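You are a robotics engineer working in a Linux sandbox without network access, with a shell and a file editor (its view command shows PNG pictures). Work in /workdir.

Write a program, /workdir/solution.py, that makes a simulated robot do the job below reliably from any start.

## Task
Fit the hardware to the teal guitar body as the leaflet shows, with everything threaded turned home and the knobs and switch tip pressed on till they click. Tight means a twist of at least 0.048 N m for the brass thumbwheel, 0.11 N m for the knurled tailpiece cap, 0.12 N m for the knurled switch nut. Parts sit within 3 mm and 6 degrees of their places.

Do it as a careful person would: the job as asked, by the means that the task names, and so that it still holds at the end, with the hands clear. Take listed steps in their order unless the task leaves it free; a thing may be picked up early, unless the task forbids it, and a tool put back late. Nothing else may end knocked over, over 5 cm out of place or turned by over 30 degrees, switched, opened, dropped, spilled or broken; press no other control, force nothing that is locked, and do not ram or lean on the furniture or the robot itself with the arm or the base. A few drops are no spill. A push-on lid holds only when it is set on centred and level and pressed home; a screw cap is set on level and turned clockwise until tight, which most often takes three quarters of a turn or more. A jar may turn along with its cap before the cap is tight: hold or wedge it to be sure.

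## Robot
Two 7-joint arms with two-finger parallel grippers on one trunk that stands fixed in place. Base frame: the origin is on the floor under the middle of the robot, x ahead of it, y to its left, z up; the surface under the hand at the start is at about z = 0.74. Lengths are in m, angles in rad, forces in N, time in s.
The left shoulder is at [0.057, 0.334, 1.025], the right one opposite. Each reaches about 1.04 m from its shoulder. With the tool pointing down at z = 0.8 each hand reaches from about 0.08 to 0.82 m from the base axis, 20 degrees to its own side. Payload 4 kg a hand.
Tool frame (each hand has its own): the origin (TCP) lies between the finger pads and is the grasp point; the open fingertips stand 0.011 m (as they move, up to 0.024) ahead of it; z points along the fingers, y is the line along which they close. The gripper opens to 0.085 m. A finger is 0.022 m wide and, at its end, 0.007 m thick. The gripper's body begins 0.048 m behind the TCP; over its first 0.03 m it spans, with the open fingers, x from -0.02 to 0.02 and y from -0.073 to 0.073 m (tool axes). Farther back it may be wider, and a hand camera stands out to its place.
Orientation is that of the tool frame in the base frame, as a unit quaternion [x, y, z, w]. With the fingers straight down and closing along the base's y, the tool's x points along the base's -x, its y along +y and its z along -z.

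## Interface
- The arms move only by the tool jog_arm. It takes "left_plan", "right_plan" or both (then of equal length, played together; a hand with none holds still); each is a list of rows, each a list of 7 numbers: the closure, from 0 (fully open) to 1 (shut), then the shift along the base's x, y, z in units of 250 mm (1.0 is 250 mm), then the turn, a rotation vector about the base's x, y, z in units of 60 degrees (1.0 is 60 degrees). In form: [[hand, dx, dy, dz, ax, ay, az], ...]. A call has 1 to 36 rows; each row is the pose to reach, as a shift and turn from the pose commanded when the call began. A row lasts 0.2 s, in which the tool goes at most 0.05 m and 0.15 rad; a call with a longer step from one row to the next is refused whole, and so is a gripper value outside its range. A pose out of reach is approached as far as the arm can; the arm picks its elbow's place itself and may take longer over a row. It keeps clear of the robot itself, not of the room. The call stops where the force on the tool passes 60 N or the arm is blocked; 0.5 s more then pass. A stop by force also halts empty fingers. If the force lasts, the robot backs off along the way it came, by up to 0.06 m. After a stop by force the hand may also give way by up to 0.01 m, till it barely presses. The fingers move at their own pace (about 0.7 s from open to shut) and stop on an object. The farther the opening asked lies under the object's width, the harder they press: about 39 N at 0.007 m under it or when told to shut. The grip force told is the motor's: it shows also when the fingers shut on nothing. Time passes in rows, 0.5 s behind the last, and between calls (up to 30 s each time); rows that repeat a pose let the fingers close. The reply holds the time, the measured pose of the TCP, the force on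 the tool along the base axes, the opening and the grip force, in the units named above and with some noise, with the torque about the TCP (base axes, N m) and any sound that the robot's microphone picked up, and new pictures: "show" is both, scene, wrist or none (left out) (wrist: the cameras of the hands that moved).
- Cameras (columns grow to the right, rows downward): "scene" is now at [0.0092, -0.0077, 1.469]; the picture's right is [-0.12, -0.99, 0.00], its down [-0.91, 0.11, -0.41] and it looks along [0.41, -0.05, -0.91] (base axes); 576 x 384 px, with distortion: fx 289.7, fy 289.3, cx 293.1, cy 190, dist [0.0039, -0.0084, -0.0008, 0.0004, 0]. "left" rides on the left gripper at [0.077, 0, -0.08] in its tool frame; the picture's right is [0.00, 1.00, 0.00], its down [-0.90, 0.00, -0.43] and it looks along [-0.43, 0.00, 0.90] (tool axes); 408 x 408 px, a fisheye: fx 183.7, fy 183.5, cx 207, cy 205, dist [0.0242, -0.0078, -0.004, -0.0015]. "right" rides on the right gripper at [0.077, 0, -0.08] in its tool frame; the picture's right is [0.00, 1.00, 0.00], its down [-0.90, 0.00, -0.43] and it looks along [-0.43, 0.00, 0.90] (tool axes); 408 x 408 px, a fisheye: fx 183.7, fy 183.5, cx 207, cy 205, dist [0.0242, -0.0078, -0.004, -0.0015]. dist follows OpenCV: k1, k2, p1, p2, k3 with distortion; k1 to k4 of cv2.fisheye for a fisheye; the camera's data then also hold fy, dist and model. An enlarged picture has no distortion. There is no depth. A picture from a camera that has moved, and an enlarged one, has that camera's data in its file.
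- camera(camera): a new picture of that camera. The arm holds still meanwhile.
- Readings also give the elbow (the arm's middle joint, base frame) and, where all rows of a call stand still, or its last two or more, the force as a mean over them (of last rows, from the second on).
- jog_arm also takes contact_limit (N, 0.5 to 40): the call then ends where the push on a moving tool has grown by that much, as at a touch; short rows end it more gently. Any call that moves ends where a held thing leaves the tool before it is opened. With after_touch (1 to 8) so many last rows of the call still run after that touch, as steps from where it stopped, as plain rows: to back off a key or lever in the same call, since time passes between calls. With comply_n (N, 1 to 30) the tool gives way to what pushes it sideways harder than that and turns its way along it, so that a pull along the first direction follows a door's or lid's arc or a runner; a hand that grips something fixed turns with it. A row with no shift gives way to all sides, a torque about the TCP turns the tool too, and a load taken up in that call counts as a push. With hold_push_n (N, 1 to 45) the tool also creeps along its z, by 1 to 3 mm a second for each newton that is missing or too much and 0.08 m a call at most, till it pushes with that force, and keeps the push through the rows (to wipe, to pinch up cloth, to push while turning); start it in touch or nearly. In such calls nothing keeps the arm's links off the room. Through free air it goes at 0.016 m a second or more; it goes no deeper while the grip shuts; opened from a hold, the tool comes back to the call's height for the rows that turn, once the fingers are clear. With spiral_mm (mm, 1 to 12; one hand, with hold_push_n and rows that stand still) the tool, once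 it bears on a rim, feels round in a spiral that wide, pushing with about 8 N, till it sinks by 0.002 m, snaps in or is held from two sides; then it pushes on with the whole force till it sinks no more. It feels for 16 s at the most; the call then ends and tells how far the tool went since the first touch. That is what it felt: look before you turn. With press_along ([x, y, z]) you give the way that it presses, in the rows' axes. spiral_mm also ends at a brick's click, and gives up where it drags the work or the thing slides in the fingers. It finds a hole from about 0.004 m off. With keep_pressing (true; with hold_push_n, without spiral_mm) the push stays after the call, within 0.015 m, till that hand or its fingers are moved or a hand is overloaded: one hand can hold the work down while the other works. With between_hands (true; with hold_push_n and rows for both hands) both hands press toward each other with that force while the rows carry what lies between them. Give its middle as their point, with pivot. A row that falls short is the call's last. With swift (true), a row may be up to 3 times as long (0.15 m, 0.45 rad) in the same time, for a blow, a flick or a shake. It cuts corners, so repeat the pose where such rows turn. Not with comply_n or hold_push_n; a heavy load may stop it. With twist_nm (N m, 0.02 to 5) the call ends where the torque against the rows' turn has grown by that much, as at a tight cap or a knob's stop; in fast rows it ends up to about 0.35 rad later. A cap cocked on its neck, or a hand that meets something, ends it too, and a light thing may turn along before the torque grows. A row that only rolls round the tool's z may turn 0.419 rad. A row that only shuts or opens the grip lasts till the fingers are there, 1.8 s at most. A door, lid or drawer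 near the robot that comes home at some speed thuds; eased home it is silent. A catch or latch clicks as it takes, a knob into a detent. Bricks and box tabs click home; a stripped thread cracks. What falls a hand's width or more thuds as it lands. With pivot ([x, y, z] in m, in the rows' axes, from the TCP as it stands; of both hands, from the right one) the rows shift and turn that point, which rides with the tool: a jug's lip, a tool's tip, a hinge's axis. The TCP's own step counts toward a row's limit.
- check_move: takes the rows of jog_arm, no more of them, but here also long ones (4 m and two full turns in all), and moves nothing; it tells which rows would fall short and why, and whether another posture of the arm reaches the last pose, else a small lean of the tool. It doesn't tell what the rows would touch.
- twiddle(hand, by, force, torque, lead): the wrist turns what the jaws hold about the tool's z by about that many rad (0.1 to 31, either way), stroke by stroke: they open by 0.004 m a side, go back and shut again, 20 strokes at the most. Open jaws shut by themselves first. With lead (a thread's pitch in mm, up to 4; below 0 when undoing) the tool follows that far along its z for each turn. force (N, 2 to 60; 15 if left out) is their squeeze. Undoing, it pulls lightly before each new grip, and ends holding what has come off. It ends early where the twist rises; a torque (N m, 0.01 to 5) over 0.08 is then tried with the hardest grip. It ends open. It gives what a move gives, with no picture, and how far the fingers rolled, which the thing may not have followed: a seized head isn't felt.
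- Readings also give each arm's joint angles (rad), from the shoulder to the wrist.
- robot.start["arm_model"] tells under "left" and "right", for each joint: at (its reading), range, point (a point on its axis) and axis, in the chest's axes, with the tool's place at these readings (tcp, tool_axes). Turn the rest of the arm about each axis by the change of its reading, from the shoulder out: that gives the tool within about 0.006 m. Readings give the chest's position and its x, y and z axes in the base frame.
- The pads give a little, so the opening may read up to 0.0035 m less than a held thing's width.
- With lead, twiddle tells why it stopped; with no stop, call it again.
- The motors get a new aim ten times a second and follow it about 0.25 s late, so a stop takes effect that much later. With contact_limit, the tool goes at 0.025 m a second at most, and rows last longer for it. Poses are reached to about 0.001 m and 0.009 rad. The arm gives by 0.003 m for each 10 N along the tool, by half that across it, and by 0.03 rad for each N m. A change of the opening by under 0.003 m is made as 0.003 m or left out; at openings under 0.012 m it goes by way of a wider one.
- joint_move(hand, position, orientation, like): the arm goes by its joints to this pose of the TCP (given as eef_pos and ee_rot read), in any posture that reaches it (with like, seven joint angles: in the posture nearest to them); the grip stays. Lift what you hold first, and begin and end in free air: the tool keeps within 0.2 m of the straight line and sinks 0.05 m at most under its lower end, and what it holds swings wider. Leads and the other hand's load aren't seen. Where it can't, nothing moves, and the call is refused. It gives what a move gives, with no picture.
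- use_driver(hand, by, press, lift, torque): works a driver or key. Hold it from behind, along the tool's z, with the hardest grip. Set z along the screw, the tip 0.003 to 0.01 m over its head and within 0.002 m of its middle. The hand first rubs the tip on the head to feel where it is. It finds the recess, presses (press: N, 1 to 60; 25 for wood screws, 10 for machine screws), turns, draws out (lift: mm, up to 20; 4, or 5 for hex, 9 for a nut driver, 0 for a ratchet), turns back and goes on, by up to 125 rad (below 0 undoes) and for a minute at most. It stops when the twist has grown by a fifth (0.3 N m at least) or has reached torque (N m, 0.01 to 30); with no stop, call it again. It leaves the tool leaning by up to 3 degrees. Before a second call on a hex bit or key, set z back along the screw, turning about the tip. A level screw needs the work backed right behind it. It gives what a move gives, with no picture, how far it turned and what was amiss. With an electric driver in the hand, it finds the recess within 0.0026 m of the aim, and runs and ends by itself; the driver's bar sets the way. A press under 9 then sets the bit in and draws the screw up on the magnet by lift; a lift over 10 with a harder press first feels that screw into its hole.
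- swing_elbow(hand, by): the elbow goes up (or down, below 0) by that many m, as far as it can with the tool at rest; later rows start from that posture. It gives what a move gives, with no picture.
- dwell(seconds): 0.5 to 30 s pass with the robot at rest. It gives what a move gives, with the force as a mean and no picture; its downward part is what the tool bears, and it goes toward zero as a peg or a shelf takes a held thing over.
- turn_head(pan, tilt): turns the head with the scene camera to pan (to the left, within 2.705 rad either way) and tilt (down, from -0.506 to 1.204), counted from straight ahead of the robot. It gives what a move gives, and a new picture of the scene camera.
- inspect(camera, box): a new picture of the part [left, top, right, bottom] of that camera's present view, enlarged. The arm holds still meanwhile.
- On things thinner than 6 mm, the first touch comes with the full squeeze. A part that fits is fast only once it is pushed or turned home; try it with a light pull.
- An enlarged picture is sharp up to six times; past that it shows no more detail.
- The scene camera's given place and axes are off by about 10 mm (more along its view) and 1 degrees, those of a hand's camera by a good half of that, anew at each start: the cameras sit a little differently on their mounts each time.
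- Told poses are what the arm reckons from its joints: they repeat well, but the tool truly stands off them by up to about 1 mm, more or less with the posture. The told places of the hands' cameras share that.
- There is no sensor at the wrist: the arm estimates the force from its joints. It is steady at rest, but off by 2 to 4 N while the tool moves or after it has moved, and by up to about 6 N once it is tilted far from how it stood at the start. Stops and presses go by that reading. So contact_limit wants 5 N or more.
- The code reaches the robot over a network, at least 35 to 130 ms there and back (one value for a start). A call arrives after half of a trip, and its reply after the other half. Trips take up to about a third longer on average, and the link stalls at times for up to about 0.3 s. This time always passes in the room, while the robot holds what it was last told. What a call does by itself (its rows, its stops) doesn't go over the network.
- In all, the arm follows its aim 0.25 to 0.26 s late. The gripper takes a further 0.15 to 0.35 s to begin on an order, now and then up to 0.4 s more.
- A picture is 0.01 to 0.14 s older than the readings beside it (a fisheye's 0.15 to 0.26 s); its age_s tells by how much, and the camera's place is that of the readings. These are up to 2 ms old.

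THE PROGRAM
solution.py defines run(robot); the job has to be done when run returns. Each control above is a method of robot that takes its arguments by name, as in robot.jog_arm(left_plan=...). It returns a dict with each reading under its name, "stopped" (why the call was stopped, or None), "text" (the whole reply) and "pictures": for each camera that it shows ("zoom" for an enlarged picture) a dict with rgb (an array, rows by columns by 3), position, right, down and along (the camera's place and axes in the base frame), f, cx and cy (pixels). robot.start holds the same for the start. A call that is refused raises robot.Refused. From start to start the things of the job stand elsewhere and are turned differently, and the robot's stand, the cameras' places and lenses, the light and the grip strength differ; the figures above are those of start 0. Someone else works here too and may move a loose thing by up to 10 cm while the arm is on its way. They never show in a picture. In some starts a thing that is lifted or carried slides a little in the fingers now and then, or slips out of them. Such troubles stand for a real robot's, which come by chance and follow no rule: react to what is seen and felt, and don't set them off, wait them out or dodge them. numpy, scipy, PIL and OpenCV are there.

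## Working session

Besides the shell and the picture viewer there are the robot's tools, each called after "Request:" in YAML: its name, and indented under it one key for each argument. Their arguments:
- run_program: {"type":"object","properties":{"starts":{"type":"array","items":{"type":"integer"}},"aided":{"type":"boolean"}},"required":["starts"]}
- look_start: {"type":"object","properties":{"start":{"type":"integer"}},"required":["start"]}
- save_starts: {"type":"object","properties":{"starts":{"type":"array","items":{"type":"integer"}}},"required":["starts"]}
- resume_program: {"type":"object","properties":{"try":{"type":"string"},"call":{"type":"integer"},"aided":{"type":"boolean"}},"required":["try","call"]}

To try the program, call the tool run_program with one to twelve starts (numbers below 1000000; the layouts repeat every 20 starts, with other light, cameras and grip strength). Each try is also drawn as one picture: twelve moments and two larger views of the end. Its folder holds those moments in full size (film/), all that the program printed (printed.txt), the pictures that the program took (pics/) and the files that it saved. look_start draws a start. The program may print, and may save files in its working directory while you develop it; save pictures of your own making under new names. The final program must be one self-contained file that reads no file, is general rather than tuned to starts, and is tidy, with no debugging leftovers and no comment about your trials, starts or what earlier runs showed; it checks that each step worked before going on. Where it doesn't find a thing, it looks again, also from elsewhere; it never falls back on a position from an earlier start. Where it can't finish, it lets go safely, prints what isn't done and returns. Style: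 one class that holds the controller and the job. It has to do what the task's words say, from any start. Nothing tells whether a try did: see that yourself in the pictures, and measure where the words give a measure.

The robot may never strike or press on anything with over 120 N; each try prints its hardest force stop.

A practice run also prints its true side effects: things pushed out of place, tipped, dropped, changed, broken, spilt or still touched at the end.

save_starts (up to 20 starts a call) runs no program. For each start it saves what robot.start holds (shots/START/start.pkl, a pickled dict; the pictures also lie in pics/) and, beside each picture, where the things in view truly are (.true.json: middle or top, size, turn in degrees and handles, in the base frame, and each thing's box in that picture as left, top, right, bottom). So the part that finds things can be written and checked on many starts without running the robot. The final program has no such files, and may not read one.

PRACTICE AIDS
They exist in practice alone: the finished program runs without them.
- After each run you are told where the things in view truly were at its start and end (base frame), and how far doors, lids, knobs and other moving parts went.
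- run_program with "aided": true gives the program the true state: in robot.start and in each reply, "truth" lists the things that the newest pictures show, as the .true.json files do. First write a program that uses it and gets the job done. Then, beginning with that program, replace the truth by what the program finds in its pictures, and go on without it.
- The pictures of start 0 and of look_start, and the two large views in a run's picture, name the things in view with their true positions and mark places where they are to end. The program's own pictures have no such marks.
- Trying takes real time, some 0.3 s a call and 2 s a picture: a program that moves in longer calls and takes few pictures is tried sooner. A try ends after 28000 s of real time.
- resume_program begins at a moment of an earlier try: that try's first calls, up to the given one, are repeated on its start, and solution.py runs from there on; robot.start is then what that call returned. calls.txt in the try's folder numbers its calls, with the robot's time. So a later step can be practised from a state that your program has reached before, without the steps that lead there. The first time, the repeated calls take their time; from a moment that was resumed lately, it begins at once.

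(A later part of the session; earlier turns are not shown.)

```bash
cd /workdir; cat src/fit.py src/find.py
```

```text
# ---------------------------------------------------------------- fitting models to pictures
#
# A sighting holds a view, edge samples of a model, and the chain of poses that carries the samples into the
# camera's frame. A link of the chain is a fixed pose or the name of one that is sought.

def chained(chain, sought):
    T = np.eye(4)
    for link in chain:
        T = T @ (sought[link] if isinstance(link, str) else link)
    return T


def behind_boxes(boxes, eye, points):
    ray = points - eye
    ray = np.where(np.abs(ray) < 1e-9, 1e-9, ray)[:, None]
    a, b = (boxes[:, 0] - eye) / ray, (boxes[:, 1] - eye) / ray
    enter, leave = np.minimum(a, b).max(axis=2), np.maximum(a, b).min(axis=2)
    return ((enter < leave) & (enter < 0.995) & (leave > 0)).any(axis=1)


def behind_body(view, points):
    """Which points beside or under the body its rim hides from a view."""
    eye, points = apply(inverse(view.body), view.camera[:3, 3]), apply(inverse(view.body), points)
    low = np.flatnonzero(points[:, 2] < -8)
    crossings = points[low] + (eye - points[low]) * ((-8 - points[low, 2:]) / (eye[2] - points[low, 2:]))
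    hit = np.zeros(len(points), bool)
    hit[low] = within_outline(crossings) & (~within_outline(points[low]) | (points[low, 2] < -CAVITY_DEPTH - 3))
    return hit


def sight(view, solids, T, chain=("thing",), step=1.5, others=()):
    """The edges of solids at pose T that this view can show, as a sighting of the poses in `chain`."""
    eye = apply(inverse(T), view.camera[:3, 3])
    points, tangents = all_edges(solids, eye, step)
    pixels = project(view.lens, apply(inverse(view.camera) @ T, points))
    keep = in_frame(view.lens, pixels, -30)
    points, tangents = points[keep], tangents[keep]
    keep = ~hidden(solids, points, eye)
    for other, at in others:
        M = inverse(at) @ T
        keep &= ~hidden(other, apply(M, points), apply(M, eye), margin=0.3)
    keep &= ~behind_body(view, apply(T, points))
    M = inverse(view.tool) @ T
    keep &= ~behind_boxes(gripper_boxes(view.width), apply(M, eye), apply(M, points))
    return Record(view=view, points=points[keep], tangents=tangents[keep], chain=[inverse(view.camera), *chain])


def mark_known(view, things):
    """Notes where the edges of known things run in a view, so that they won't be taken for those of another."""
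    for solids, T in things:
        seen = apply(inverse(view.camera) @ T, sight(view, solids, T, step=1.0).points)
        for pixel, depth in zip(project(view.lens, seen), seen[:, 2]):
            cv2.circle(view.known, np.int32(pixel + 0.5).tolist(), int(1.3 * view.lens.fx / max(depth, 50) + 0.5), 1, -1)


def image_edges(view, M, points, tangents):
    """The samples in the camera's frame, their pixels, the edges' normals there, and which of them can be used."""
    seen = apply(M, points)
    pixels = project(view.lens, seen)
    run = project(view.lens, seen + 0.1 * tangents @ M[:3, :3].T) - pixels
    length = np.linalg.norm(run, axis=1)
    usable = in_frame(view.lens, pixels, 4) & (seen[:, 2] > 20)
    usable &= length > 0.03 * view.lens.fx / np.linalg.norm(seen, axis=1)
    return seen, pixels, run[:, ::-1] * (1, -1) / np.maximum(length, 1e-9)[:, None], usable


def edge_terms(sighting, M, reach):
    """For each usable sample: where it is, how its pixel follows it, how far off its edge lies, and a weight."""
    view = sighting.view
    seen, pixels, normals, usable = image_edges(view, M, sighting.points, sighting.tangents)
    if usable.sum() < 3:
        return None
    seen, pixels, normals = seen[usable], pixels[usable], normals[usable]
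    slope = np.column_stack([((project(view.lens, seen + d) - pixels) * normals).sum(axis=1) / 0.01 for d in 0.01 * np.eye(3)])
    scale = np.linalg.norm(slope, axis=1)
    span = np.maximum(reach * scale, 1.5)
    strength, offset = edge_strength(view, pixels, normals, int(min(np.median(span), 40)) + 1)
    best = np.arange(len(seen)), (strength ** 2 * np.exp(-0.5 * (offset / (0.6 * span[:, None])) ** 2)).argmax(axis=1)
    miss, strength = offset[best], np.minimum(strength[best], 1 - 0.68 * sample(view.known, pixels + offset[best][:, None] * normals))
    return Record(seen=seen, slope=slope, miss=miss, usable=usable,
                  weight=strength ** 2 / (1 + (miss / (0.35 * span)) ** 2) ** 2,
                  support=np.minimum(1.25 * strength, 1) * np.exp(-0.5 * (miss / np.maximum(0.4 * scale, 1.0)) ** 2))


def adjust(sightings, sought, priors, reaches):
    """Moves the sought poses till the models' edges lie on those in the pictures, looking less far each round.

    `priors` gives for each of them a pose and its spread along and about that pose's own axes.
    """
    sought = dict(sought)
    column = {name: slice(6 * i, 6 * i + 6) for i, name in enumerate(priors)}
    for reach in reaches:
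        A, b = np.zeros((6 * len(priors),) * 2), np.zeros(6 * len(priors))
        for name, (centre, spread) in priors.items():
            stiffness = np.diag(1 / np.square(spread)) if np.ndim(spread) == 1 else spread
            A[column[name], column[name]] += stiffness
            b[column[name]] += stiffness @ twist_of(inverse(sought[name]) @ centre)
        for s in sightings:
            terms = edge_terms(s, chained(s.chain, sought), reach)
            if terms is None:
                continue
            J = np.zeros((len(terms.miss), len(b)))
            for i, link in enumerate(s.chain):
                if isinstance(link, str) and link in column:
                    M = chained(s.chain[:i + 1], sought)
                    slope = terms.slope @ M[:3, :3]
                    J[:, column[link]] = np.c_[slope, np.cross(apply(inverse(M), terms.seen), slope)]
            weight = terms.weight / max(1.0, reach ** 2)
            A += J.T @ (J * weight[:, None])
            b += J.T @ (weight * terms.miss)
        step = np.linalg.solve(A, b)
        for name in priors:
            sought[name] = sought[name] @ pose(step[column[name]][:3], step[column[name]][3:])
    return sought


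def borne_out(sightings, sought):
    """How well (0 to 1) the pictures bear out each sample of the models' edges."""
    terms = [edge_terms(s, chained(s.chain, sought), 0.6) for s in sightings]
    return np.concatenate([np.zeros(0)] + [t.support for t in terms if t is not None])


def support(sightings, sought):
    """The share of the models' edges that the pictures bear out."""
    samples = borne_out(sightings, sought)
    return float(samples.sum() / max(len(samples), 20))


def edge_field(view, angle, tolerance):
    """How strongly each pixel has an edge with its normal at `angle` within `tolerance` pixels."""
    if not hasattr(view, "field"):
        gx, gy = (cv2.Sobel(view.image, cv2.CV_32F, *d) / 8 for d in ((1, 0), (0, 1)))
        c, s = (cv2.GaussianBlur(v.sum(axis=2), (0, 0), 1.0) for v in (gx * gx - gy * gy, 2 * gx * gy))
        power = np.hypot(c, s) + 1e-6
        level = np.sqrt(power)
        ridge = level > 0.8 * cv2.dilate(level, np.ones((3, 3), np.uint8))
        clear = np.maximum(level - 0.8 * view.grain - 0.5, 0) * ridge
        view.field = c / power, s / power, clear / (clear + 1.5 + view.grain)
    c, s, clear = view.field
    field = clear * np.clip(2.2 * (c * math.cos(2 * angle) + s * math.sin(2 * angle)) - 1.0, 0, 1)
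    size = 2 * max(int(round(tolerance)), 1) + 1
    field = cv2.dilate(field.astype(np.float32), cv2.getStructuringElement(cv2.MORPH_ELLIPSE, (size, size)))
    return cv2.blur(field, (size // 2 * 2 - 1,) * 2)


def best_move(sightings, sought, name, turns, shifts, tolerance):
    """Tries every turn with every shift on one sought pose, in its own axes, and gives the best."""
    scores = np.zeros((len(turns), len(shifts)))
    for s in sightings:
        distance = np.linalg.norm(apply(chained(s.chain, sought), s.points), axis=1).mean() if len(s.points) else 1e9
        fields = np.stack([edge_field(s.view, k * math.pi / 8, tolerance * s.view.lens.fx / distance) for k in range(8)])
        lead = chained(s.chain[:[isinstance(link, str) and link == name for link in s.chain].index(True) + 1], sought)
        for i, turn in enumerate(turns):
            M = chained(s.chain, {**sought, name: sought[name] @ turn})
            seen, _, normals, _ = image_edges(s.view, M, s.points, s.tangents)
            bins = np.round(np.arctan2(normals[:, 1], normals[:, 0]) * 8 / math.pi).astype(int) % 8
            pixels = project(s.view.lens, (seen + (shifts @ lead[:3, :3].T)[:, None]).astype(np.float32))
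            u, v = np.clip(np.round(pixels), 0, np.array(s.view.lens.size) - 1).astype(int).transpose(2, 0, 1)
            scores[i] += (fields[bins, v, u] * in_frame(s.view.lens, pixels)).sum(axis=1)
    i, j = np.unravel_index(scores.argmax(), scores.shape)
    return sought[name] @ shift(*shifts[j]) @ turns[i]


def lattice(x, y, z, step):
    axes = [step * np.arange(-int(n / step), int(n / step) + 1) for n in (x, y, z)]
    return np.stack(np.meshgrid(*axes), axis=-1).reshape(-1, 3)




# ---------------------------------------------------------------- searching the bench
#
# A chart lays pictures from several places flat on the bench. An edge at some height falls on the same spot
# from all of them only in the chart's layer for that height.

MARGIN = 60
FREE, LEVEL, STEADY = (4, 4, 4, 0.2, 0.2, 0.1), (4, 4, 1, 3e-4, 3e-4, 0.1), (3, 3, 0.4, 0.003, 0.003, 0.03)


def chart_of(views, low, high, level):
    low, size = np.floor(low) - MARGIN, np.ceil(np.subtract(high, low)).astype(int) + 2 * MARGIN
    x, y = np.meshgrid(*(low[i] + np.arange(2 * size[i], dtype=np.float32) / 2 for i in (0, 1)), indexing="ij")
    ground, stations = np.dstack([x, y, np.full_like(x, level)]), {}
    for view in views:
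        M = inverse(view.camera)
        rows, columns = np.nonzero(in_frame(view.lens, project(view.lens, apply(M, ground[::16, ::16]))))
        if not len(rows):
            continue
        part = tuple(slice(max(16 * v.min() - 16, 0), 16 * v.max() + 32) for v in (rows, columns))
        pixels = project(view.lens, apply(M, ground[part]))
        flat = Record(image=sample(view.image, pixels), grain=view.grain)
        seen = in_frame(view.lens, pixels, 4) * (1 - 0.6 * sample(view.known, pixels))
        fields = stations.setdefault(view.stop, (view.camera[:3, 3], np.zeros((8, *size), np.float32)))[1]
        for k in range(8):
            field = (edge_field(flat, -k * math.pi / 8, 2) * seen)[::2, ::2]
            kept = fields[k, part[0].start // 2:, part[1].start // 2:][:field.shape[0], :field.shape[1]]
            np.maximum(kept, field, out=kept)
    for _, fields in stations.values():
        fields -= 0.6 * np.stack([cv2.GaussianBlur(f, (0, 0), 4) for f in fields])
    return Record(low=low, size=size, level=level, stations=list(stations.values()), layers={})


def layer(chart, z):
    if z not in chart.layers:
        total = np.zeros((8, *chart.size), np.float32)
        for eye, fields in chart.stations:
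            scale = (eye[2] - chart.level) / (eye[2] - z)
            x, y = (eye[:2] - chart.low) * (1 - scale)
            for k in range(8):
                total[k] += cv2.warpAffine(fields[k], np.array([[scale, 0, y], [0, scale, x]]), tuple(chart.size[::-1]),
                                           flags=cv2.INTER_LINEAR | cv2.WARP_INVERSE_MAP)
        chart.layers[z] = (total * (120 / len(chart.stations))).astype(np.int8)
    return chart.layers[z]


def match(chart, points, tangents, margin):
    """For each spot of the chart, how well it shows these edges when they are shifted there."""
    rows, columns = chart.size - 2 * margin
    total = np.zeros((rows, columns), np.int16)
    bins = np.round(np.arctan2(tangents[:, 1], tangents[:, 0]) * 8 / math.pi).astype(int) % 8
    for (i, j), z, k in zip(np.round(points[:, :2]).astype(int) + margin, np.round(points[:, 2] / 2) * 2, bins):
        total += layer(chart, z)[k, i:i + rows, j:j + columns]
    return total * np.float32(1 / (120 * len(points)))


def best_matches(chart, points, tangents, turns, count, apart, margin=np.array([MARGIN, MARGIN])):
    best, which = np.full(chart.size - 2 * margin, -1, np.float32), np.zeros(chart.size - 2 * margin, int)
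    for n, M in enumerate(turns):
        score = match(chart, apply(M, points), tangents @ M[:3, :3].T, margin)
        np.putmask(which, score > best, n)
        np.maximum(best, score, out=best)
    found = []
    for _ in range(count):
        i, j = np.unravel_index(best.argmax(), best.shape)
        found.append(shift(*(chart.low + margin + (i, j))) @ turns[which[i, j]])
        cv2.circle(best, (int(j), int(i)), int(apart), -1, -1)
    return found


def middle_of(kind, T):
    return apply(T, (0, 0, kind.height / 2))


def outline_of_solids(solids, T):
    return apply(T, np.vstack([rim_samples(s, k, 3.0)[0] for s in solids if not s.hollow for k in range(len(s.z))]))


def outline_of(kind, T):
    """Points on a part's outer edges."""
    if not hasattr(kind, "outline"):
        kind.outline = outline_of_solids(kind.solids, np.eye(4))
    return apply(T, kind.outline)


def filling_of(kind, T):
    """Points all through a part."""
    points = lattice(*kind.half, kind.height / 2, min(kind.half[1] / 7, kind.height / 4)) + (0, 0, kind.height / 2)
    return apply(T, points[inside(kind.solids, points, -0.7)][::3])


def tilt_of(T):
    return math.acos(min(1.0, max(-1.0, T[2, 2])))


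def resting(kind, tilt, pitch=0):
    """A part tipped about its length and across it, with its middle over the origin and its lowest point at height 0."""
    T = spin(y=math.radians(pitch)) @ spin(x=math.radians(tilt)) @ shift(z=-kind.height / 2)
    return shift(z=-outline_of(kind, T)[:, 2].min()) @ T


def seen_from_above(kind, T, count=56):
    """The nearly level edges that a part shows from above."""
    eye = apply(inverse(T), (0, 0, 2000))
    points, tangents = all_edges(kind.solids, eye, 1.0)
    keep = ~hidden(kind.solids, points, eye, -0.4) & (np.abs(tangents @ T[2, :3]) < 0.6)
    pick = np.unique(np.linspace(0, keep.sum() - 1, count).astype(int))
    return apply(T, points[keep][pick]), tangents[keep][pick] @ T[:3, :3].T


def attitudes(kind, effort):
    """The tilts and pitches at which to seek a part: as laid out, also as fallen, or leaning on something."""
    if effort < 2:
        return [(tilt, 0) for tilt in (kind.rests if effort else kind.usual)]
    if kind.round:
        return [(tilt, 0) for tilt in range(0, 181, 20)]
    return [*itertools.product(range(0, 180 if kind.flips else 360, 30), (0, 16, -16, 33, -33)), (0, 90), (180, 90)]


def candidates(chart, kind, tilt, pitch, floors, count):
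    """The likeliest places for a kind of part in one attitude."""
    rest = resting(kind, tilt, pitch)
    points, tangents = seen_from_above(kind, rest)
    span = 180 if not kind.round else 360 if tilt % 180 else 1
    turns = [shift(z=z) @ spin(z=a) for z in floors for a in np.radians(np.arange(0, span, 15 if kind.round else 3))]
    return [T @ rest for T in best_matches(chart, points, tangents, turns, count, max(kind.half[1], 6))]


def showing(views, kind, T):
    """From each place, the view that shows a part best, and another if it is cut off in that."""
    points, ranked = outline_of(kind, T), {}
    for view in views:
        seen = apply(inverse(view.camera), points)
        share, sharpness = in_frame(view.lens, project(view.lens, seen)).mean(), view.lens.fx / max(seen[0, 2], 1)
        if share > 0.2 and sharpness > 0.7:
            ranked.setdefault(view.stop, []).append((share * sharpness, share, view))
    ranked = [sorted(some, key=lambda entry: -entry[0]) for some in ranked.values()]
    return [entry[2] for some in ranked for entry in some[:1 if some[0][1] > 0.85 else 2]]


def fit_part(kind, T, views, spread=FREE, reaches=(3, 2.2, 1.5, 1, 0.7), others=()):
    """A part's pose fitted to views from where it is roughly known, and how well they bear it out."""
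    centre = shift(*middle_of(kind, T))
    link, found = inverse(centre) @ T, {"thing": centre}
    stiffness = np.diag(np.array(spread) ** -2.0)
    if kind.round:
        stiffness[3:, 3:] += 1e6 * np.outer(T[:3, 2], T[:3, 2])
    for some in (reaches[:2], reaches[2:]):
        seen = [sight(view, kind.solids, found["thing"] @ link, ("thing", link), 1.2 if kind.round else 2.5, others)
                for view in views]
        found = adjust(seen, found, {"thing": (centre, stiffness)}, some)
    return found["thing"] @ link, support(seen, found)


def upended(kind, T):
    return T @ shift(z=kind.height) @ spin(x=math.pi)


def other_way_round(kind, T, views):
    """Whether the views show a part's top where T has its foot."""
    def evidence(start):
        fitted = fit_part(kind, start, views, (1, 1, 1, 0.05, 0.05, 0.05), (1.5, 1, 0.7))[0]
        return (borne_out([sight(view, kind.solids, fitted, step=1.2) for view in views], {"thing": fitted}) - 0.5).sum()

    return not kind.flips and evidence(upended(kind, T)) > evidence(T) + 2


def colour_of(kind, T, views):
    """A part's red, green and blue in the view that shows it with the least glare."""
    points, colours = filling_of(kind, T), [np.full(3, 255.0)]
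    for view in views:
        pixels = project(view.lens, apply(inverse(view.camera), points))
        seen = in_frame(view.lens, pixels) & ~behind_body(view, points)
        if seen.mean() > 0.2:
            colours.append(np.median(sample(view.image, pixels[seen]), axis=0))
    return min(colours, key=sum) + 1


def off_colour(kind, colour):
    """From 0 if a colour suits a kind of part, to 1 if it can't be one."""
    (low, high), value = np.array(TONES[kind.tone]).T, np.array([colour[0] / 250, *(colour[1:] / colour[0])])
    return float(min(np.maximum(np.maximum(low - value, value - high), 0).sum() / 0.15, 1))


def lying_level(kind, T, tilt, floor):
    """The pose nearest to T in which a part rests squarely on a floor."""
    way = heading(T[:3, 2]) + math.pi / 2 if kind.round and 0 < tilt < 180 else heading(T[:3, 0])
    if not kind.round and tilt % 180 and T[2, 1] < 0:
        way += math.pi
    return shift(*middle_of(kind, T)[:2], floor) @ spin(z=way) @ resting(kind, tilt)


def settle(kind, T, views, floors, others=()):
    """Fits a part from each way in which it may be resting near T: the best pose and its support."""
    tilt = min(kind.rests, key=lambda rest: abs(rest - math.degrees(tilt_of(T))))
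    tilts = [rest for rest in kind.rests if rest != TIPPED and (rest == tilt or not kind.round)]
    tries = [(T, FREE)] + [(lying_level(kind, T, rest, floor), LEVEL) for floor in floors for rest in tilts]
    if not kind.round:
        middle = shift(*middle_of(kind, T)[:2], floors[0] + kind.height / 2 + 5)
        flat = inverse(middle) @ lying_level(kind, T, tilt, floors[0] + 5)
        tries += [(middle @ spin(0.15 * math.cos(a), 0.15 * math.sin(a)) @ flat, FREE) for a in np.arange(8) * math.pi / 4]
    fits = [(*fit_part(kind, start, views, spread, others=others), spread is LEVEL) for start, spread in tries]
    return max(fits, key=lambda fit: fit[1] + 0.04 * fit[2] + kind.bonus * (tilt_of(fit[0]) < 0.8))[:2]


def rock(kind, T, fit, views, others=()):
    """Tips a part that fits poorly about its ends and sides, as if it leant on something, in search of a clear fit."""
    best = T, fit
    while 0.35 < best[1] < 0.75:
        start, way = best[0], heading(best[0][:3, 2 if kind.round else 0])
        frames = [shift(*middle_of(kind, start)) @ spin(z=way + a) for a in np.arange(4) * math.pi / 2]
        hinges = [frame @ shift(apply(inverse(frame), outline_of(kind, start))[:, 0].max()) for frame in frames]
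        moves = [hinge @ spin(y=a) @ inverse(hinge) for hinge in hinges for a in (-0.35, -0.15, 0.15, 0.35)]
        moves += [shift(z=z) for z in (-9, -4, 4, 9)]
        found = max((fit_part(kind, M @ start, views, FREE, (4.5, 3, 2, 1.3, 0.7), others) for M in moves), key=lambda f: f[1])
        if found[1] < best[1] + 0.06:
            break
        best = found
    return best if best[1] >= 0.75 else (T, fit)


def overlap(a, b):
    """Whether two parts cover some of the same bench."""
    hulls = [cv2.convexHull(np.float32(outline_of(p.kind, p.pose)[:, :2])) for p in (a, b)]
    return cv2.intersectConvexConvex(*hulls)[0] > 0.2 * min(map(cv2.contourArea, hulls))


def floors_for(kind, floors):
    """The heights at which a kind of part may rest: the flat ones come on little stands."""
    return floors + [floors[0] + BOARD_HEIGHT + STAND_HEIGHT] * (kind.height < 7)


def find_parts(chart, views, wanted, floors, possible, effort, least):
    """Picks out the wanted kinds of part in a chart, where it is `possible` for them to be and they fit at `least` so well."""
    pool = []
    for kind in {kind.name: kind for kind in wanted}.values():
        levels = floors_for(kind, floors) + [floors[0] + 4] * (not kind.round)
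        heights = np.arange(floors[0], max(floors) + 27, 5.0) if effort == 2 else levels
        for tilt, pitch in attitudes(kind, effort):
            for T in candidates(chart, kind, tilt, pitch, heights, (10 if kind.round else 5) // max(effort, 1)):
                part, near = Record(kind=kind, pose=T, levels=levels, settled=False), showing(views, kind, T)
                if near and off_colour(kind, colour_of(kind, T, near)) < 1:
                    part.pose, part.support = fit_part(kind, T, near)
                    part.doubt = (0.4 * off_colour(kind, colour_of(kind, part.pose, near))
                                  + 0.04 * (tilt > 0) + 0.12 * (tilt == 180) - kind.bonus * (tilt in kind.usual))
                    pool.append(part)
    found, wanted = [], [kind.name for kind in wanted]
    while pool:
        part = max(pool, key=lambda p: p.support - p.doubt + 0.15 * (not p.settled))
        if not part.settled:
            near = showing(views, part.kind, part.pose)
            part.pose, part.support = settle(part.kind, part.pose, near, part.levels)
            if effort == 2 and possible(part.kind, part.pose):
                part.pose, part.support = rock(part.kind, part.pose, part.support, near)
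            part.settled = True
            continue
        if part.support - part.doubt < least:
            break
        pool = [p for p in pool if p is not part]
        if possible(part.kind, part.pose):
            found.append(part)
            wanted.remove(part.kind.name)
            pool = [p for p in pool if p.kind.name in wanted and not overlap(p, part)]
    return found


def find_board(chart, views, table):
    points, tangents = rim_samples(BOARD[0], 1, 6.0)
    turns = [shift(z=table) @ spin(z=a) for a in np.radians(np.arange(-7, 7.1, 0.7))]
    T = best_matches(chart, points, tangents, turns, 1, 1, np.array([176, 124]))[0]
    seen = [sight(view, BOARD, T, step=4.0) for view in views]
    found = adjust(seen, {"thing": T}, {"thing": (T, [4, 4, 2, 1e-5, 1e-5, 0.02])}, (2, 1.5, 1, 0.7))
    return found["thing"], support(seen, found)


def fit_ledge(views, ledge, search):
    """Where an edge truly runs on both sides of a spot near it, and how well the views bear that out."""
    points = np.array([(0, side * y, 0) for side in (1, -1) for y in np.arange(16.0, 30.0)])
    tangents = np.tile((0.0, 1.0, 0.0), (len(points), 1))
    seen = [Record(view=view, points=points, tangents=tangents, chain=[inverse(view.camera), "ledge"]) for view in views]
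    turns = [spin(z=a) for a in np.radians(np.arange(-12, 13, 3))]
    start = best_move(seen, {"ledge": ledge}, "ledge", turns, lattice(search, 0, 0, 1.0), 0.8)
    found = adjust(seen, {"ledge": start}, {"ledge": (start, [3, 1e-3, 0.3, 1e-5, 1e-5, 0.1])}, (2, 1.5, 1, 0.7))
    return found["ledge"], support(seen, found)


def prism(points, berth=0.0):
    return cv2.convexHull(np.float32(points[:, :2]))[:, 0], points[:, 2].max(), berth


def find_leaflet(view, body, table):
    """The wedge that the leaflet stands on, as a flight of prisms."""
    T = shift(body[0, 3] + 215, body[1, 3], table)
    seen = [sight(view, LEAFLET, T @ LEAFLET_LEAN, ("stand", LEAFLET_LEAN), 8.0)]
    turns = [spin(z=a) for a in np.radians(np.arange(-18, 18.1, 1))]
    T = best_move(seen, {"stand": T}, "stand", turns, lattice(80, 120, 0, 4.0), 3.0)
    T = adjust(seen, {"stand": T}, {"stand": (T, [5, 5, 2, 1e-4, 1e-4, 0.03])}, (6, 4, 3, 2))["stand"]
    return [prism(apply(T, [(x, y, z + 24) for x in (0.577 * z, 180) for y in (-211, 211)]), 5.0) for z in range(0, 265, 24)]


def find_rag(views, low, high, table):
    """The outline of the red rag, if the views show it within a rectangle."""
    x, y = np.meshgrid(np.arange(low[0], high[0], 4.0), np.arange(low[1], high[1], 4.0), indexing="ij")
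    ground, red = np.dstack([x, y, np.full(x.shape, table + 10)]), np.zeros(x.shape, bool)
    for view in views:
        pixels = project(view.lens, apply(inverse(view.camera), ground))
        r, g, b = (sample(view.image, pixels) + 3).transpose(2, 0, 1)
        red |= (r > 1.6 * g) & (g < 1.35 * b) & in_frame(view.lens, pixels)
    red = cv2.morphologyEx(np.uint8(red), cv2.MORPH_OPEN, np.ones((6, 6), np.uint8)) > 0
    return [prism(ground[red] + UP * RAG_HEIGHT)] if red.any() else []
```

```bash
cd /workdir; cat src/motion.py
```

```text
# ---------------------------------------------------------------- the arms and their holds

HANDS = ("left", "right")
SIDE = {"left": 1, "right": -1}
SHOULDER = {"left": np.array([57.0, 334.0, 1025.0]), "right": np.array([57.0, -334.0, 1025.0])}
UPPER_ARM, FOREARM, WRIST = 421.0, 314.0, 309.0
DOWN = spin(x=math.pi)
FULL_OPEN = 85.0
LEAST_BITE = 3.9
NUDGE = 20.0
EASY_POSTURE = [0.0, 0.35, 0.0, 1.6, 0.0, 1.25, 0.0]
CAMERA_MOUNT = shift(77, 0, -80) @ spin(y=-0.4451) @ spin(z=math.pi / 2)


def told_pose(readings, hand):
    return pose(1000 * np.array(readings[hand + "_eef_pos"]), Rotation.from_quat(readings[hand + "_ee_rot"]).as_rotvec())


def upright(p, yaw=0.0, lean=0.0):
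    """The tool pointing down at p, its camera toward `yaw`; a lean above 0 brings the camera lower."""
    return placed(spin(z=yaw) @ spin(y=lean) @ DOWN, p)


def split_yaw(T):
    """A tool's yaw, and the turn that then tips it from straight down."""
    q = Rotation.from_matrix((T @ DOWN)[:3, :3]).as_quat()
    yaw = wrap(2 * math.atan2(q[2], q[3]))
    return yaw, turn_of(spin(z=-yaw) @ T @ DOWN)


def easy_yaw(hand, p):
    """The yaw that leaves the wrist's last joint in the middle of its range."""
    return heading(p - SHOULDER[hand]) - 0.3 * SIDE[hand]


def to_wrist(hand, T):
    return T[:3, 3] - WRIST * T[:3, 2] - SHOULDER[hand]


def within_reach(hand, T, spare=0.0):
    """T, moved toward the shoulder or away from it till the arm is neither stretched out, folded up nor bolt upright."""
    reach = to_wrist(hand, T)
    least, most = (leg(stretch, reach[2]) for stretch in (270 + spare, 730 - spare))
    least = max(least, 63 + leg(FOREARM, leg(UPPER_ARM, 63) - reach[2]))
    return shift(*(reach[:2] * (np.clip(norm(reach[:2]), least, most) / norm(reach[:2]) - 1))) @ T


def strain(hand, T):
    """How awkward a pose of the tool is for the arm."""
    reach = to_wrist(hand, T)
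    stretch = norm(reach)
    if not 275 < stretch < 726:
        return math.inf
    out = reach / stretch
    over = UP - out * out[2]
    cos = (stretch ** 2 + FOREARM ** 2 - UPPER_ARM ** 2) / (2 * stretch * FOREARM)
    forearm = (cos * out - math.sqrt(1 - cos ** 2) * over / norm(over)) @ T[:3, :3]
    bend, wound = math.acos(np.clip(forearm[2], -1, 1)), abs(wrap(heading(forearm) + 0.3 * SIDE[hand]))
    return (0.3 * max(stretch - 700, 0) + 0.05 * max(340 - stretch, 0) + 0.3 * wound + 8 * max(wound - 2.2, 0)
            + 12 * max(0.5 - bend, bend - 1.8, 0))


def righted(kind, T, up=UP):
    """The pose of a part that looks the same upside down, taken with its top toward `up`."""
    return upended(kind, T) if kind.flips and T[:3, 2] @ up < 0 else T


def landing(kind, in_hand, width, daring=1.0):
    """How best to lean a hand that sets a part down: the way up in the tool's frame, the tilt left, and a cost."""
    axis, length = in_hand[:3, 2], in_hand[:3, 0] * (not kind.round and abs(in_hand[2, 0]) < 0.75)
    start = unit(length * length[2] - UP)
    slant = math.acos(np.clip(axis @ start, -1, 1))
    way = unit(axis - start * (axis @ start) + 1e-4 * np.cross(start, length) + (1e-6, 0, 0))
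    turns = np.linspace(0, min(slant, daring * np.interp(way[0], (-0.9, -0.3, 0.3, 0.9), (0.52, 0.95, 0.95, 1.19))), 18)
    ups = np.outer(np.cos(turns), start) + np.outer(np.sin(turns), way)
    leans = np.arccos(np.clip(-ups[:, 2], -1, 1))
    corners = gripper_boxes(width + 3)[:, list(np.ndindex(2, 2, 2)), np.arange(3)].reshape(-1, 3)
    falls = np.maximum((outline_of(kind, in_hand) @ ups.T).min(axis=0) - (corners @ ups.T).min(axis=0) + 0.5, 0)
    tilts, topples = np.degrees(slant - turns), 173 + 9 * (abs(way[1]) > 0.9) - math.degrees(math.atan2(kind.span, kind.height))
    costs = np.where(tilts <= kind.rights, 3 * tilts / kind.rights, np.where(tilts > topples, 70 - tilts / 8, 14 + np.abs(tilts - 90) / 8))
    costs += 1.5 * leans + 1.2 * falls
    best = costs.argmin()
    return Record(up=ups[best], tilt=tilts[best], fall=falls[best], cost=costs[best])


def faces_of(kind):
    """The pairs of walls that the pads can take: the turn that faces them, their span, half sizes and middle height."""
    (a, b), rise, middle = kind.half, (kind.wall[1] - kind.wall[0]) / 2, sum(kind.wall) / 2
    ends = [(spin(x=t), kind.height - 0.3, (a, b), kind.height / 2) for t in (math.pi / 2, -math.pi / 2) if rise > 2]
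    if kind.round:
        return [(spin(z=t), kind.span, (0, rise), middle) for t in np.arange(24) * math.pi / 12] + ends
    faces = [(spin(z=t), kind.span, (a, rise), middle) for t in (0, math.pi)] + ends
    return faces + [(spin(z=t), 2 * a - 0.4, (b, rise), middle) for t in (math.pi / 2, -math.pi / 2) if a < 36]


def grasps_of(kind, T):
    """The ways to take a part from above, with their costs; a `direct` one lets it go straight to its place."""
    grasps = []
    for (face, span, halves, middle), quarter, pitch in itertools.product(faces_of(kind), range(4), (0, 12, -12, 24, -24, 36, -36)):
        base, lean = shift(z=middle) @ face @ spin(y=quarter * math.pi / 2), spin(y=math.radians(pitch))
        finger = lean @ shift(z=tip_reach(span)) @ DOWN
        across, deep = halves[::-1] if quarter % 2 else halves
        rise = (T @ base @ finger)[2, :3]
        if rise[2] > -0.75 or (quarter and abs(rise[1]) > 0.5):
            continue
        direct, best = base[2, 2] > 0.9 and abs(pitch) <= 24, kind.bite if base[2, 2] > 0.9 else 8
        cost = 2 * max(-rise[0], 0) + abs(pitch) / (5 if direct else 24) + 2.5 * (span > 60)
        cost += kind.round * (12 * abs(rise[1]) + 14 * (span != kind.span))
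        for along in (x for x in (0, 2, -2, 4, -4, 7, -7, 16, -16) if abs(x) <= across + 7 and (abs(x) != 2 or quarter)):
            brim = apply(base, [(np.clip(along + x, -across, across), 0, deep) for x in (-7, 7)])
            for bite in [best] + [b for b in (9, 7, 5, 4, 3, 2.2, 1.6) if b < best - 0.3]:
                hold = base @ shift(along, 0, deep - bite) @ finger
                overlap = tip_reach(span) - apply(inverse(hold), brim)[:, 2].min()
                if overlap < LEAST_BITE:
                    break
                price = cost + abs(along) / 8 + 0.5 * max(abs(along) - across, 0) + 0.3 * (best - bite) + 8 / bite - 8 / best
                price += 1.5 * max(5 - overlap, 0) + (0 if direct else 10 + landing(kind, inverse(hold), span).cost)
                grasps += [Record(tool=T @ hold, sidle=None, widths=(span + 2 * gap, span), squeeze=0, direct=direct,
                                  cost=price + more)
                           for gap, more in ((5, 0), (2.2, 1.5))]
    return grasps


def touches_of(kind, T, width):
    """The ways to set the fingertips on a part's top, with their costs."""
    points, touches = np.vstack([outline_of(kind, T), filling_of(kind, T)]), []
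    frame = shift(*middle_of(kind, T)) @ spin(z=heading(T[:3, 2 if kind.round and tilt_of(T) > 0.1 else 0]))
    along, across = (np.unique(np.outer((0, near, max(far, near)), (1, -1))) for near, far in ((7, 0.6 * kind.half[0]), (4.5, kind.half[1] - 2)))
    for x, y, yaw in itertools.product(along, across, np.arange(8) * math.pi / 4):
        tool = frame @ shift(x, y) @ spin(z=yaw) @ DOWN
        beyond = (np.abs(apply(inverse(tool), points)[:, :2]) - (8, width / 2 + 6.7)).max(axis=1)
        if (beyond < -2).sum() > 3:
            tool[2, 3] = points[beyond < 0, 2].max() + tip_reach(width)
            touches.append(Record(tool=tool, widths=(width,), cost=math.hypot(x, y) / 2.5))
    return touches


def between_pads(kind, T):
    """A part's pose in the tool's frame once the pads have squared and centred it."""
    middle, axes = middle_of(kind, T) * (1, 0, 1), T[:3, :3]
    if kind.round and abs(axes[1, 2]) < 0.8:
        turn = np.cross(axes[:, 2], axes[:, 2] * (1, 0, 1))
    else:
        face = axes[:, np.abs(axes[1]).argmax()]
        turn = np.cross(face, (0, np.sign(face[1]), 0))
    return placed(pose(turn=turn) @ T, middle) @ shift(z=-kind.height / 2)


def least_fit(part):
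    """How well pictures must bear out a loose part: the less, the longer it has been sought."""
    return max(0.62 - 0.06 * part.searches, 0.45)


class Setback(Exception):
    """A step didn't come out as it should."""


class GuitarJob:
    """Drives the robot and does the job."""

    def __init__(self, robot):
        self.robot, self.state = robot, robot.start
        self.fisheye = {h: lens_of(robot.start["pictures"][h]) for h in HANDS}
        self.mount, self.correction = dict.fromkeys(HANDS, CAMERA_MOUNT), dict.fromkeys(HANDS, np.eye(4))
        self.bias = {h: np.zeros(3) for h in HANDS}
        self.aim = {h: self.tool(h) for h in HANDS}
        self.closure, self.held = dict.fromkeys(HANDS, 0.0), dict.fromkeys(HANDS)
        self.moved_at, self.clicks, self.balks = -1.0, 0, 0
        self.working, self.cramped = set(HANDS), set()
        self.table = 740.0
        self.body, self.nudged = shift(470, 40, self.table + BODY_HEIGHT), np.zeros(3)
        self.boards, self.fixtures, self.mirages, self.dropped = {}, [], [], None
        self.seats = leaflet_steps()
        self.parts = [Record(kind=seat.kind, pose=None, last_pose=None, in_hand=None, sided=False, fit=0, misses=0, searches=0, tried=[])
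                      for seat in self.seats]

    # ------------------------------------------------------------ moving

    def call(self, name, **arguments):
        try:
            return getattr(self.robot, name)(**arguments)
        except self.robot.Refused as refusal:
            raise Setback(f"the robot refused a call: {refusal}") from refusal

    def act(self, name, **arguments):
        self.state = self.call(name, **arguments)
        self.moved_at = self.state["time"]
        self.clicks += any(line.startswith("heard") and "snap" in line for line in self.state["text"].splitlines())
        self.note_reply(name)
        return self.state["stopped"]

    def rest(self, seconds=0.5):
        self.state = self.call("dwell", seconds=seconds)

    def tool(self, hand):
        return shift(*self.bias[hand]) @ told_pose(self.state, hand)

    def width(self, hand):
        return 1000 * self.state[hand + "_width"]

    def jog(self, hand, poses, closures=None, **options):
        """Plays poses as rows, which count from the pose last aimed at. Tells why it was stopped, if it was."""
        start = self.aim[hand]
        rows = [[closure, *((T[:3, 3] - start[:3, 3]) / 250), *(turn_of(T @ inverse(start)) * 3 / math.pi)]
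                for T, closure in zip(poses, closures or [self.closure[hand]] * len(poses))]
        stopped = self.act("jog_arm", **{hand + "_plan": rows}, **options)
        self.aim[hand] = self.tool(hand) if stopped else poses[-1]
        if stopped and self.held[hand] and not self.holding(hand):
            raise Setback(f"the {self.held[hand].kind.name} slipped out of the fingers")
        return stopped

    def feel(self, hand, goal, step=2.5, tries=3, limit=6.0):
        """Goes straight toward a pose, slowly, till something pushes back. Tells how far short the tool stays.

        The force reading is rough, so a stop far short of the pose is believed only if the tool gets no farther.
        """
        start = self.aim[hand]
        way = goal[:3, 3] - start[:3, 3]
        count = min(max(math.ceil(norm(way) / step), math.ceil(norm(turn_of(goal @ inverse(start))) / 0.03), 1), 36)
        stopped = self.jog(hand, [between(start, goal, (i + 1) / count) for i in range(count)], contact_limit=limit)
        short = float((goal[:3, 3] - self.tool(hand)[:3, 3]) @ unit(way))
        if stopped and "row's line" in stopped:
            self.aim[hand] = between(goal, start, short / max(norm(way), 1e-6))
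        return self.feel(hand, goal, step, tries - 1, limit) if tries > 1 and 3.5 < short < norm(way) - 1.5 else short

    def path(self, hand, goals, pace):
        """Eased rows through the goals, turning the way round that keeps the wrist off its stops."""
        here = self.aim[hand]
        yaw, tip = split_yaw(here)
        wound = easy_yaw(hand, here[:3, 3]) - SIDE[hand] * self.state[hand + "_joint angles"][6]
        knots = [np.r_[here[:3, 3], wound + wrap(yaw - wound), tip]]
        for T in goals:
            yaw, tip = split_yaw(T)
            centre = knots[-1][3] if abs(wrap(yaw - knots[-1][3])) < 0.15 else easy_yaw(hand, T[:3, 3])
            knots.append(np.r_[T[:3, 3], centre + wrap(yaw - centre), tip])
        knots = np.array(knots)
        steps = np.diff(knots, axis=0)
        turns = np.abs(steps[:, 3]) + np.linalg.norm(steps[:, 4:], axis=1)
        marks = np.r_[0, np.cumsum(np.maximum(np.linalg.norm(steps[:, :3], axis=1) / (47 * pace), turns / 0.14) + 1e-6)]
        count = math.ceil(marks[-1] + 0.9) if marks[-1] > 0.3 else 1
        speeds = np.minimum(1, 0.55 * np.minimum(np.arange(count) + 1, count - np.arange(count)))
        along = np.cumsum(speeds) / speeds.sum() * marks[-1]
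        rows = np.column_stack([np.interp(along, marks, column) for column in knots.T])
        return [placed(spin(z=row[3]) @ pose(turn=row[4:]) @ DOWN, row[:3]) for row in rows]

    def move(self, hand, *goals, pace=1.0):
        """Goes through free air."""
        poses = self.path(hand, goals, pace)
        while poses:
            count = next((i for i, T in enumerate(poses[:36]) if norm(turn_of(T @ inverse(self.aim[hand]))) > 2.8), 36)
            stopped = self.jog(hand, poses[:count])
            if stopped:
                raise Setback(f"the {hand} arm was stopped: {stopped}")
            poses = poses[count:]
        miss = self.tool(hand) @ inverse(self.aim[hand])
        off = norm(self.tool(hand)[:3, 3] - self.aim[hand][:3, 3]) + 100 * norm(turn_of(miss))
        self.aim[hand] = between(self.aim[hand], self.tool(hand), 0.5 if off < 5 else 1)
        if off > 15:
            self.cramped.add(hand)
            raise Setback(f"the {hand} arm fell {off:.0f} mm short")

    def open_to(self, hand, width):
        """Sets the opening that the fingers take with the next move."""
        self.closure[hand] = float(np.clip(1 - width / FULL_OPEN, 0, 1))

    def grip(self, hand, width):
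        self.open_to(hand, width)
        self.jog(hand, [self.aim[hand]])

    def holding(self, hand):
        part = self.held[hand]
        if part is None or self.state[hand + "_grasp_force"] < 1.2:
            return False
        return (6 if part.kind is PAD else part.span - 3) < self.width(hand) < part.span + 2.4

    # ------------------------------------------------------------ keeping clear

    def prisms(self, skip):
        """What stands on the bench: outlines, their heights, and the extra berth that each is given."""
        found = [prism(outline_of_solids(BOARD, T)) for T in self.boards.values()] + self.fixtures
        found += [prism(outline_of_solids(CABINET, shift(*T[:3, 3]))) for hand, T in self.boards.items() if hand == "right"]
        found += [(apply(self.body, rim)[:, :2], self.body[2, 3] - depth, 3.0) for rim, depth in ((FACE, 0), (OUTLINE, POCKET_DEPTH))]
        found += [prism(outline_of_solids([s], self.body), 1.5) for s in FITTINGS]
        return found + [prism(outline_of(p.kind, p.pose)) for p in self.parts if p.pose is not None and p is not skip]

    def headroom(self, clouds, margins, skip=None):
        """For each margin, how high each cloud of points stands over whatever is on the bench within it."""
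        spots = np.vstack(clouds)[:, :2]
        low, prisms, rooms = spots.min(axis=0), sorted(self.prisms(skip), key=lambda entry: entry[1]), []
        cells = [tuple(np.round(cloud[:, :2] - low).astype(int).T) for cloud in clouds]
        for margin in margins:
            relief = np.full(np.ceil(spots.max(axis=0) - low).astype(int) + 1, self.table, np.float32)
            for outline, top, berth in prisms:
                corners = [np.int32((outline - low)[:, ::-1] * 8)]
                cv2.fillPoly(relief, corners, float(top), shift=3)
                cv2.polylines(relief, corners, True, float(top), max(int(2 * (margin + berth)), 1), shift=3)
            rooms.append([(cloud[:, 2] - relief[cell]).min() for cloud, cell in zip(clouds, cells)])
        return np.array(rooms)

    def bulk(self, hand):
        """Points on a hand and on what it holds, in the tool's frame."""
        held = self.held[hand]
        if held is None:
            return gripper_skin(FULL_OPEN * (1 - self.closure[hand]))
        return np.vstack([gripper_skin(held.span), outline_of(held.kind, held.in_hand)])

    def raised(self, hand, T, room, margin=8.0):
        """T, or as far above it as gives the hand and its load that much room below."""
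        return shift(z=max(room - self.headroom([apply(T, self.bulk(hand))], [margin]).min(), 0)) @ T

    def travel(self, hand, goal):
        """Goes up, across and down to a pose, over all that stands on the way."""
        here, bulk = self.aim[hand], self.bulk(hand)
        floor = max(here[2, 3], goal[2, 3])
        ends = [placed(T, (*T[:2, 3], floor)) for T in (here, goal)]
        clouds = [apply(T, bulk[::3]) for T in ends + self.path(hand, ends, 0.4)[::2] if abs(T[2, 3] - floor) < 1]
        far = norm(goal[:2, 3] - here[:2, 3]) > 130 or norm(turn_of(goal @ inverse(here))) > 0.2
        rise = max((25 if far else 10) - self.headroom(clouds, [20 if far else 6]).min(), 0)
        self.move(hand, *(within_reach(hand, shift(z=rise) @ T) for T in ends), goal)
        self.lift_elbow(hand)

    def carry(self, hand, goal):
        """Takes a held part to a pose, slowly and low over whatever it passes, so that it can't fall far."""
        here, bulk = self.aim[hand], self.bulk(hand)
        poses = [here] + [within_reach(hand, T, 3) for T in self.path(hand, [goal], 0.25)]
        spots = np.array([T[:3, 3] for T in poses])
        room = 13 + self.held[hand].kind.half[0] / 6
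        needs = spots[:, 2] + room - self.headroom([apply(T, bulk) for T in poses], [14])[0]
        along = np.cumsum(np.r_[0, np.linalg.norm(np.diff(spots[:, :2], axis=0), axis=1) + 3])
        heights = (needs - 0.8 * np.abs(along - along[:, None])).max(axis=1)
        self.move(hand, *(within_reach(hand, placed(T, (*T[:2, 3], z))) for T, z in zip(poses, heights)), goal, pace=0.5)
        self.lift_elbow(hand)

    def lift_elbow(self, hand):
        """Brings an elbow that has sagged back up, away from what stands on the bench."""
        reach = to_wrist(hand, self.tool(hand))
        out, along = unit(reach), (norm(reach) ** 2 + UPPER_ARM ** 2 - FOREARM ** 2) / (2 * norm(reach))
        sag = SHOULDER[hand][2] + along * out[2] + leg(UPPER_ARM, along) * norm(out[:2]) - 1000 * self.state[hand + "_elbow"][2]
        if sag > 45:
            self.act("swing_elbow", hand=hand, by=min(sag - 15, 200) / 1000)
            self.note("elbow lifted", sag, self.state[hand + "_joint angles"], self.tool(hand)[:3, 3] - self.aim[hand][:3, 3])
            self.aim[hand] = self.tool(hand)

    def back_off(self, hand, distance=25.0):
        """Draws the hand back and up, keeping the pads in their planes, even if it has to be started twice."""
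        goal = within_reach(hand, self.aim[hand] @ shift(distance * self.aim[hand][2, 0], 0, -distance))
        if self.jog(hand, self.path(hand, [goal], 0.25)):
            self.move(hand, goal, pace=0.25)

    def choose(self, hand, options, skip=None, sweep=((0, 0, 0),)):
        """The cheapest of some poses of the tool in which the hand fits among the things, all along a `sweep` of shifts."""
        for option in options:
            option.cost += strain(hand, option.tool)
        options, best = sorted(options, key=lambda option: option.cost), Record(cost=math.inf)
        skins = {widths: np.vstack([gripper_skin(w) for w in widths]) for widths in {option.widths for option in options}}
        while options and options[0].cost < best.cost:
            some, options = options[:80], options[80:]
            clouds = [np.vstack([apply(shift(*by) @ option.tool, skins[option.widths]) for by in sweep]) for option in some]
            rooms = self.headroom(clouds, (0.5, 1.5, 3, 6), skip)
            cramp = np.array([[6], [3], [1], [0]]) + np.where(rooms > -1.2, 3 * np.maximum(-rooms, 0), np.inf)
            for option, cost in zip(some, cramp.min(axis=0)):
                option.cost += cost
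            best = min([best] + some, key=lambda option: option.cost)
        return best if best.cost < math.inf else None

    def park(self, hand):
        self.travel(hand, upright((420, self.body[1, 3] * 0.5 + SIDE[hand] * 440, self.table + 280)))
        self.working.discard(hand)

    def unwind(self, hand):
        """If an arm has got into an odd posture, takes it into an easy one."""
        angles = self.state[hand + "_joint angles"]
        if hand in self.cramped or abs(angles[0]) > 1.9 or angles[1] < -0.3 or angles[5] < 0:
            spot = np.array([450, self.body[1, 3] * 0.5 + SIDE[hand] * 250, self.table + 300])
            high = within_reach(hand, upright((*self.aim[hand][:2, 3], spot[2]), split_yaw(self.aim[hand])[0]), 20)
            self.jog(hand, self.path(hand, [shift(z=40) @ self.aim[hand], high], 0.6))
            self.cramped.discard(hand)
            if self.tool(hand)[2, 3] > self.table + 200:
                orientation = Rotation.from_matrix(upright(spot, easy_yaw(hand, spot))[:3, :3]).as_quat()
                self.act("joint_move", hand=hand, position=(spot / 1000).tolist(), orientation=orientation.tolist(), like=EASY_POSTURE)
                self.note("unwound", angles, self.state[hand + "_joint angles"])
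            self.aim[hand] = self.tool(hand)

    def take_turn(self, hand):
        """Gets the other hand out of the way."""
        for other in self.working - {hand}:
            self.unwind(other)
            self.park(other)
        self.working.add(hand)
        self.unwind(hand)
```

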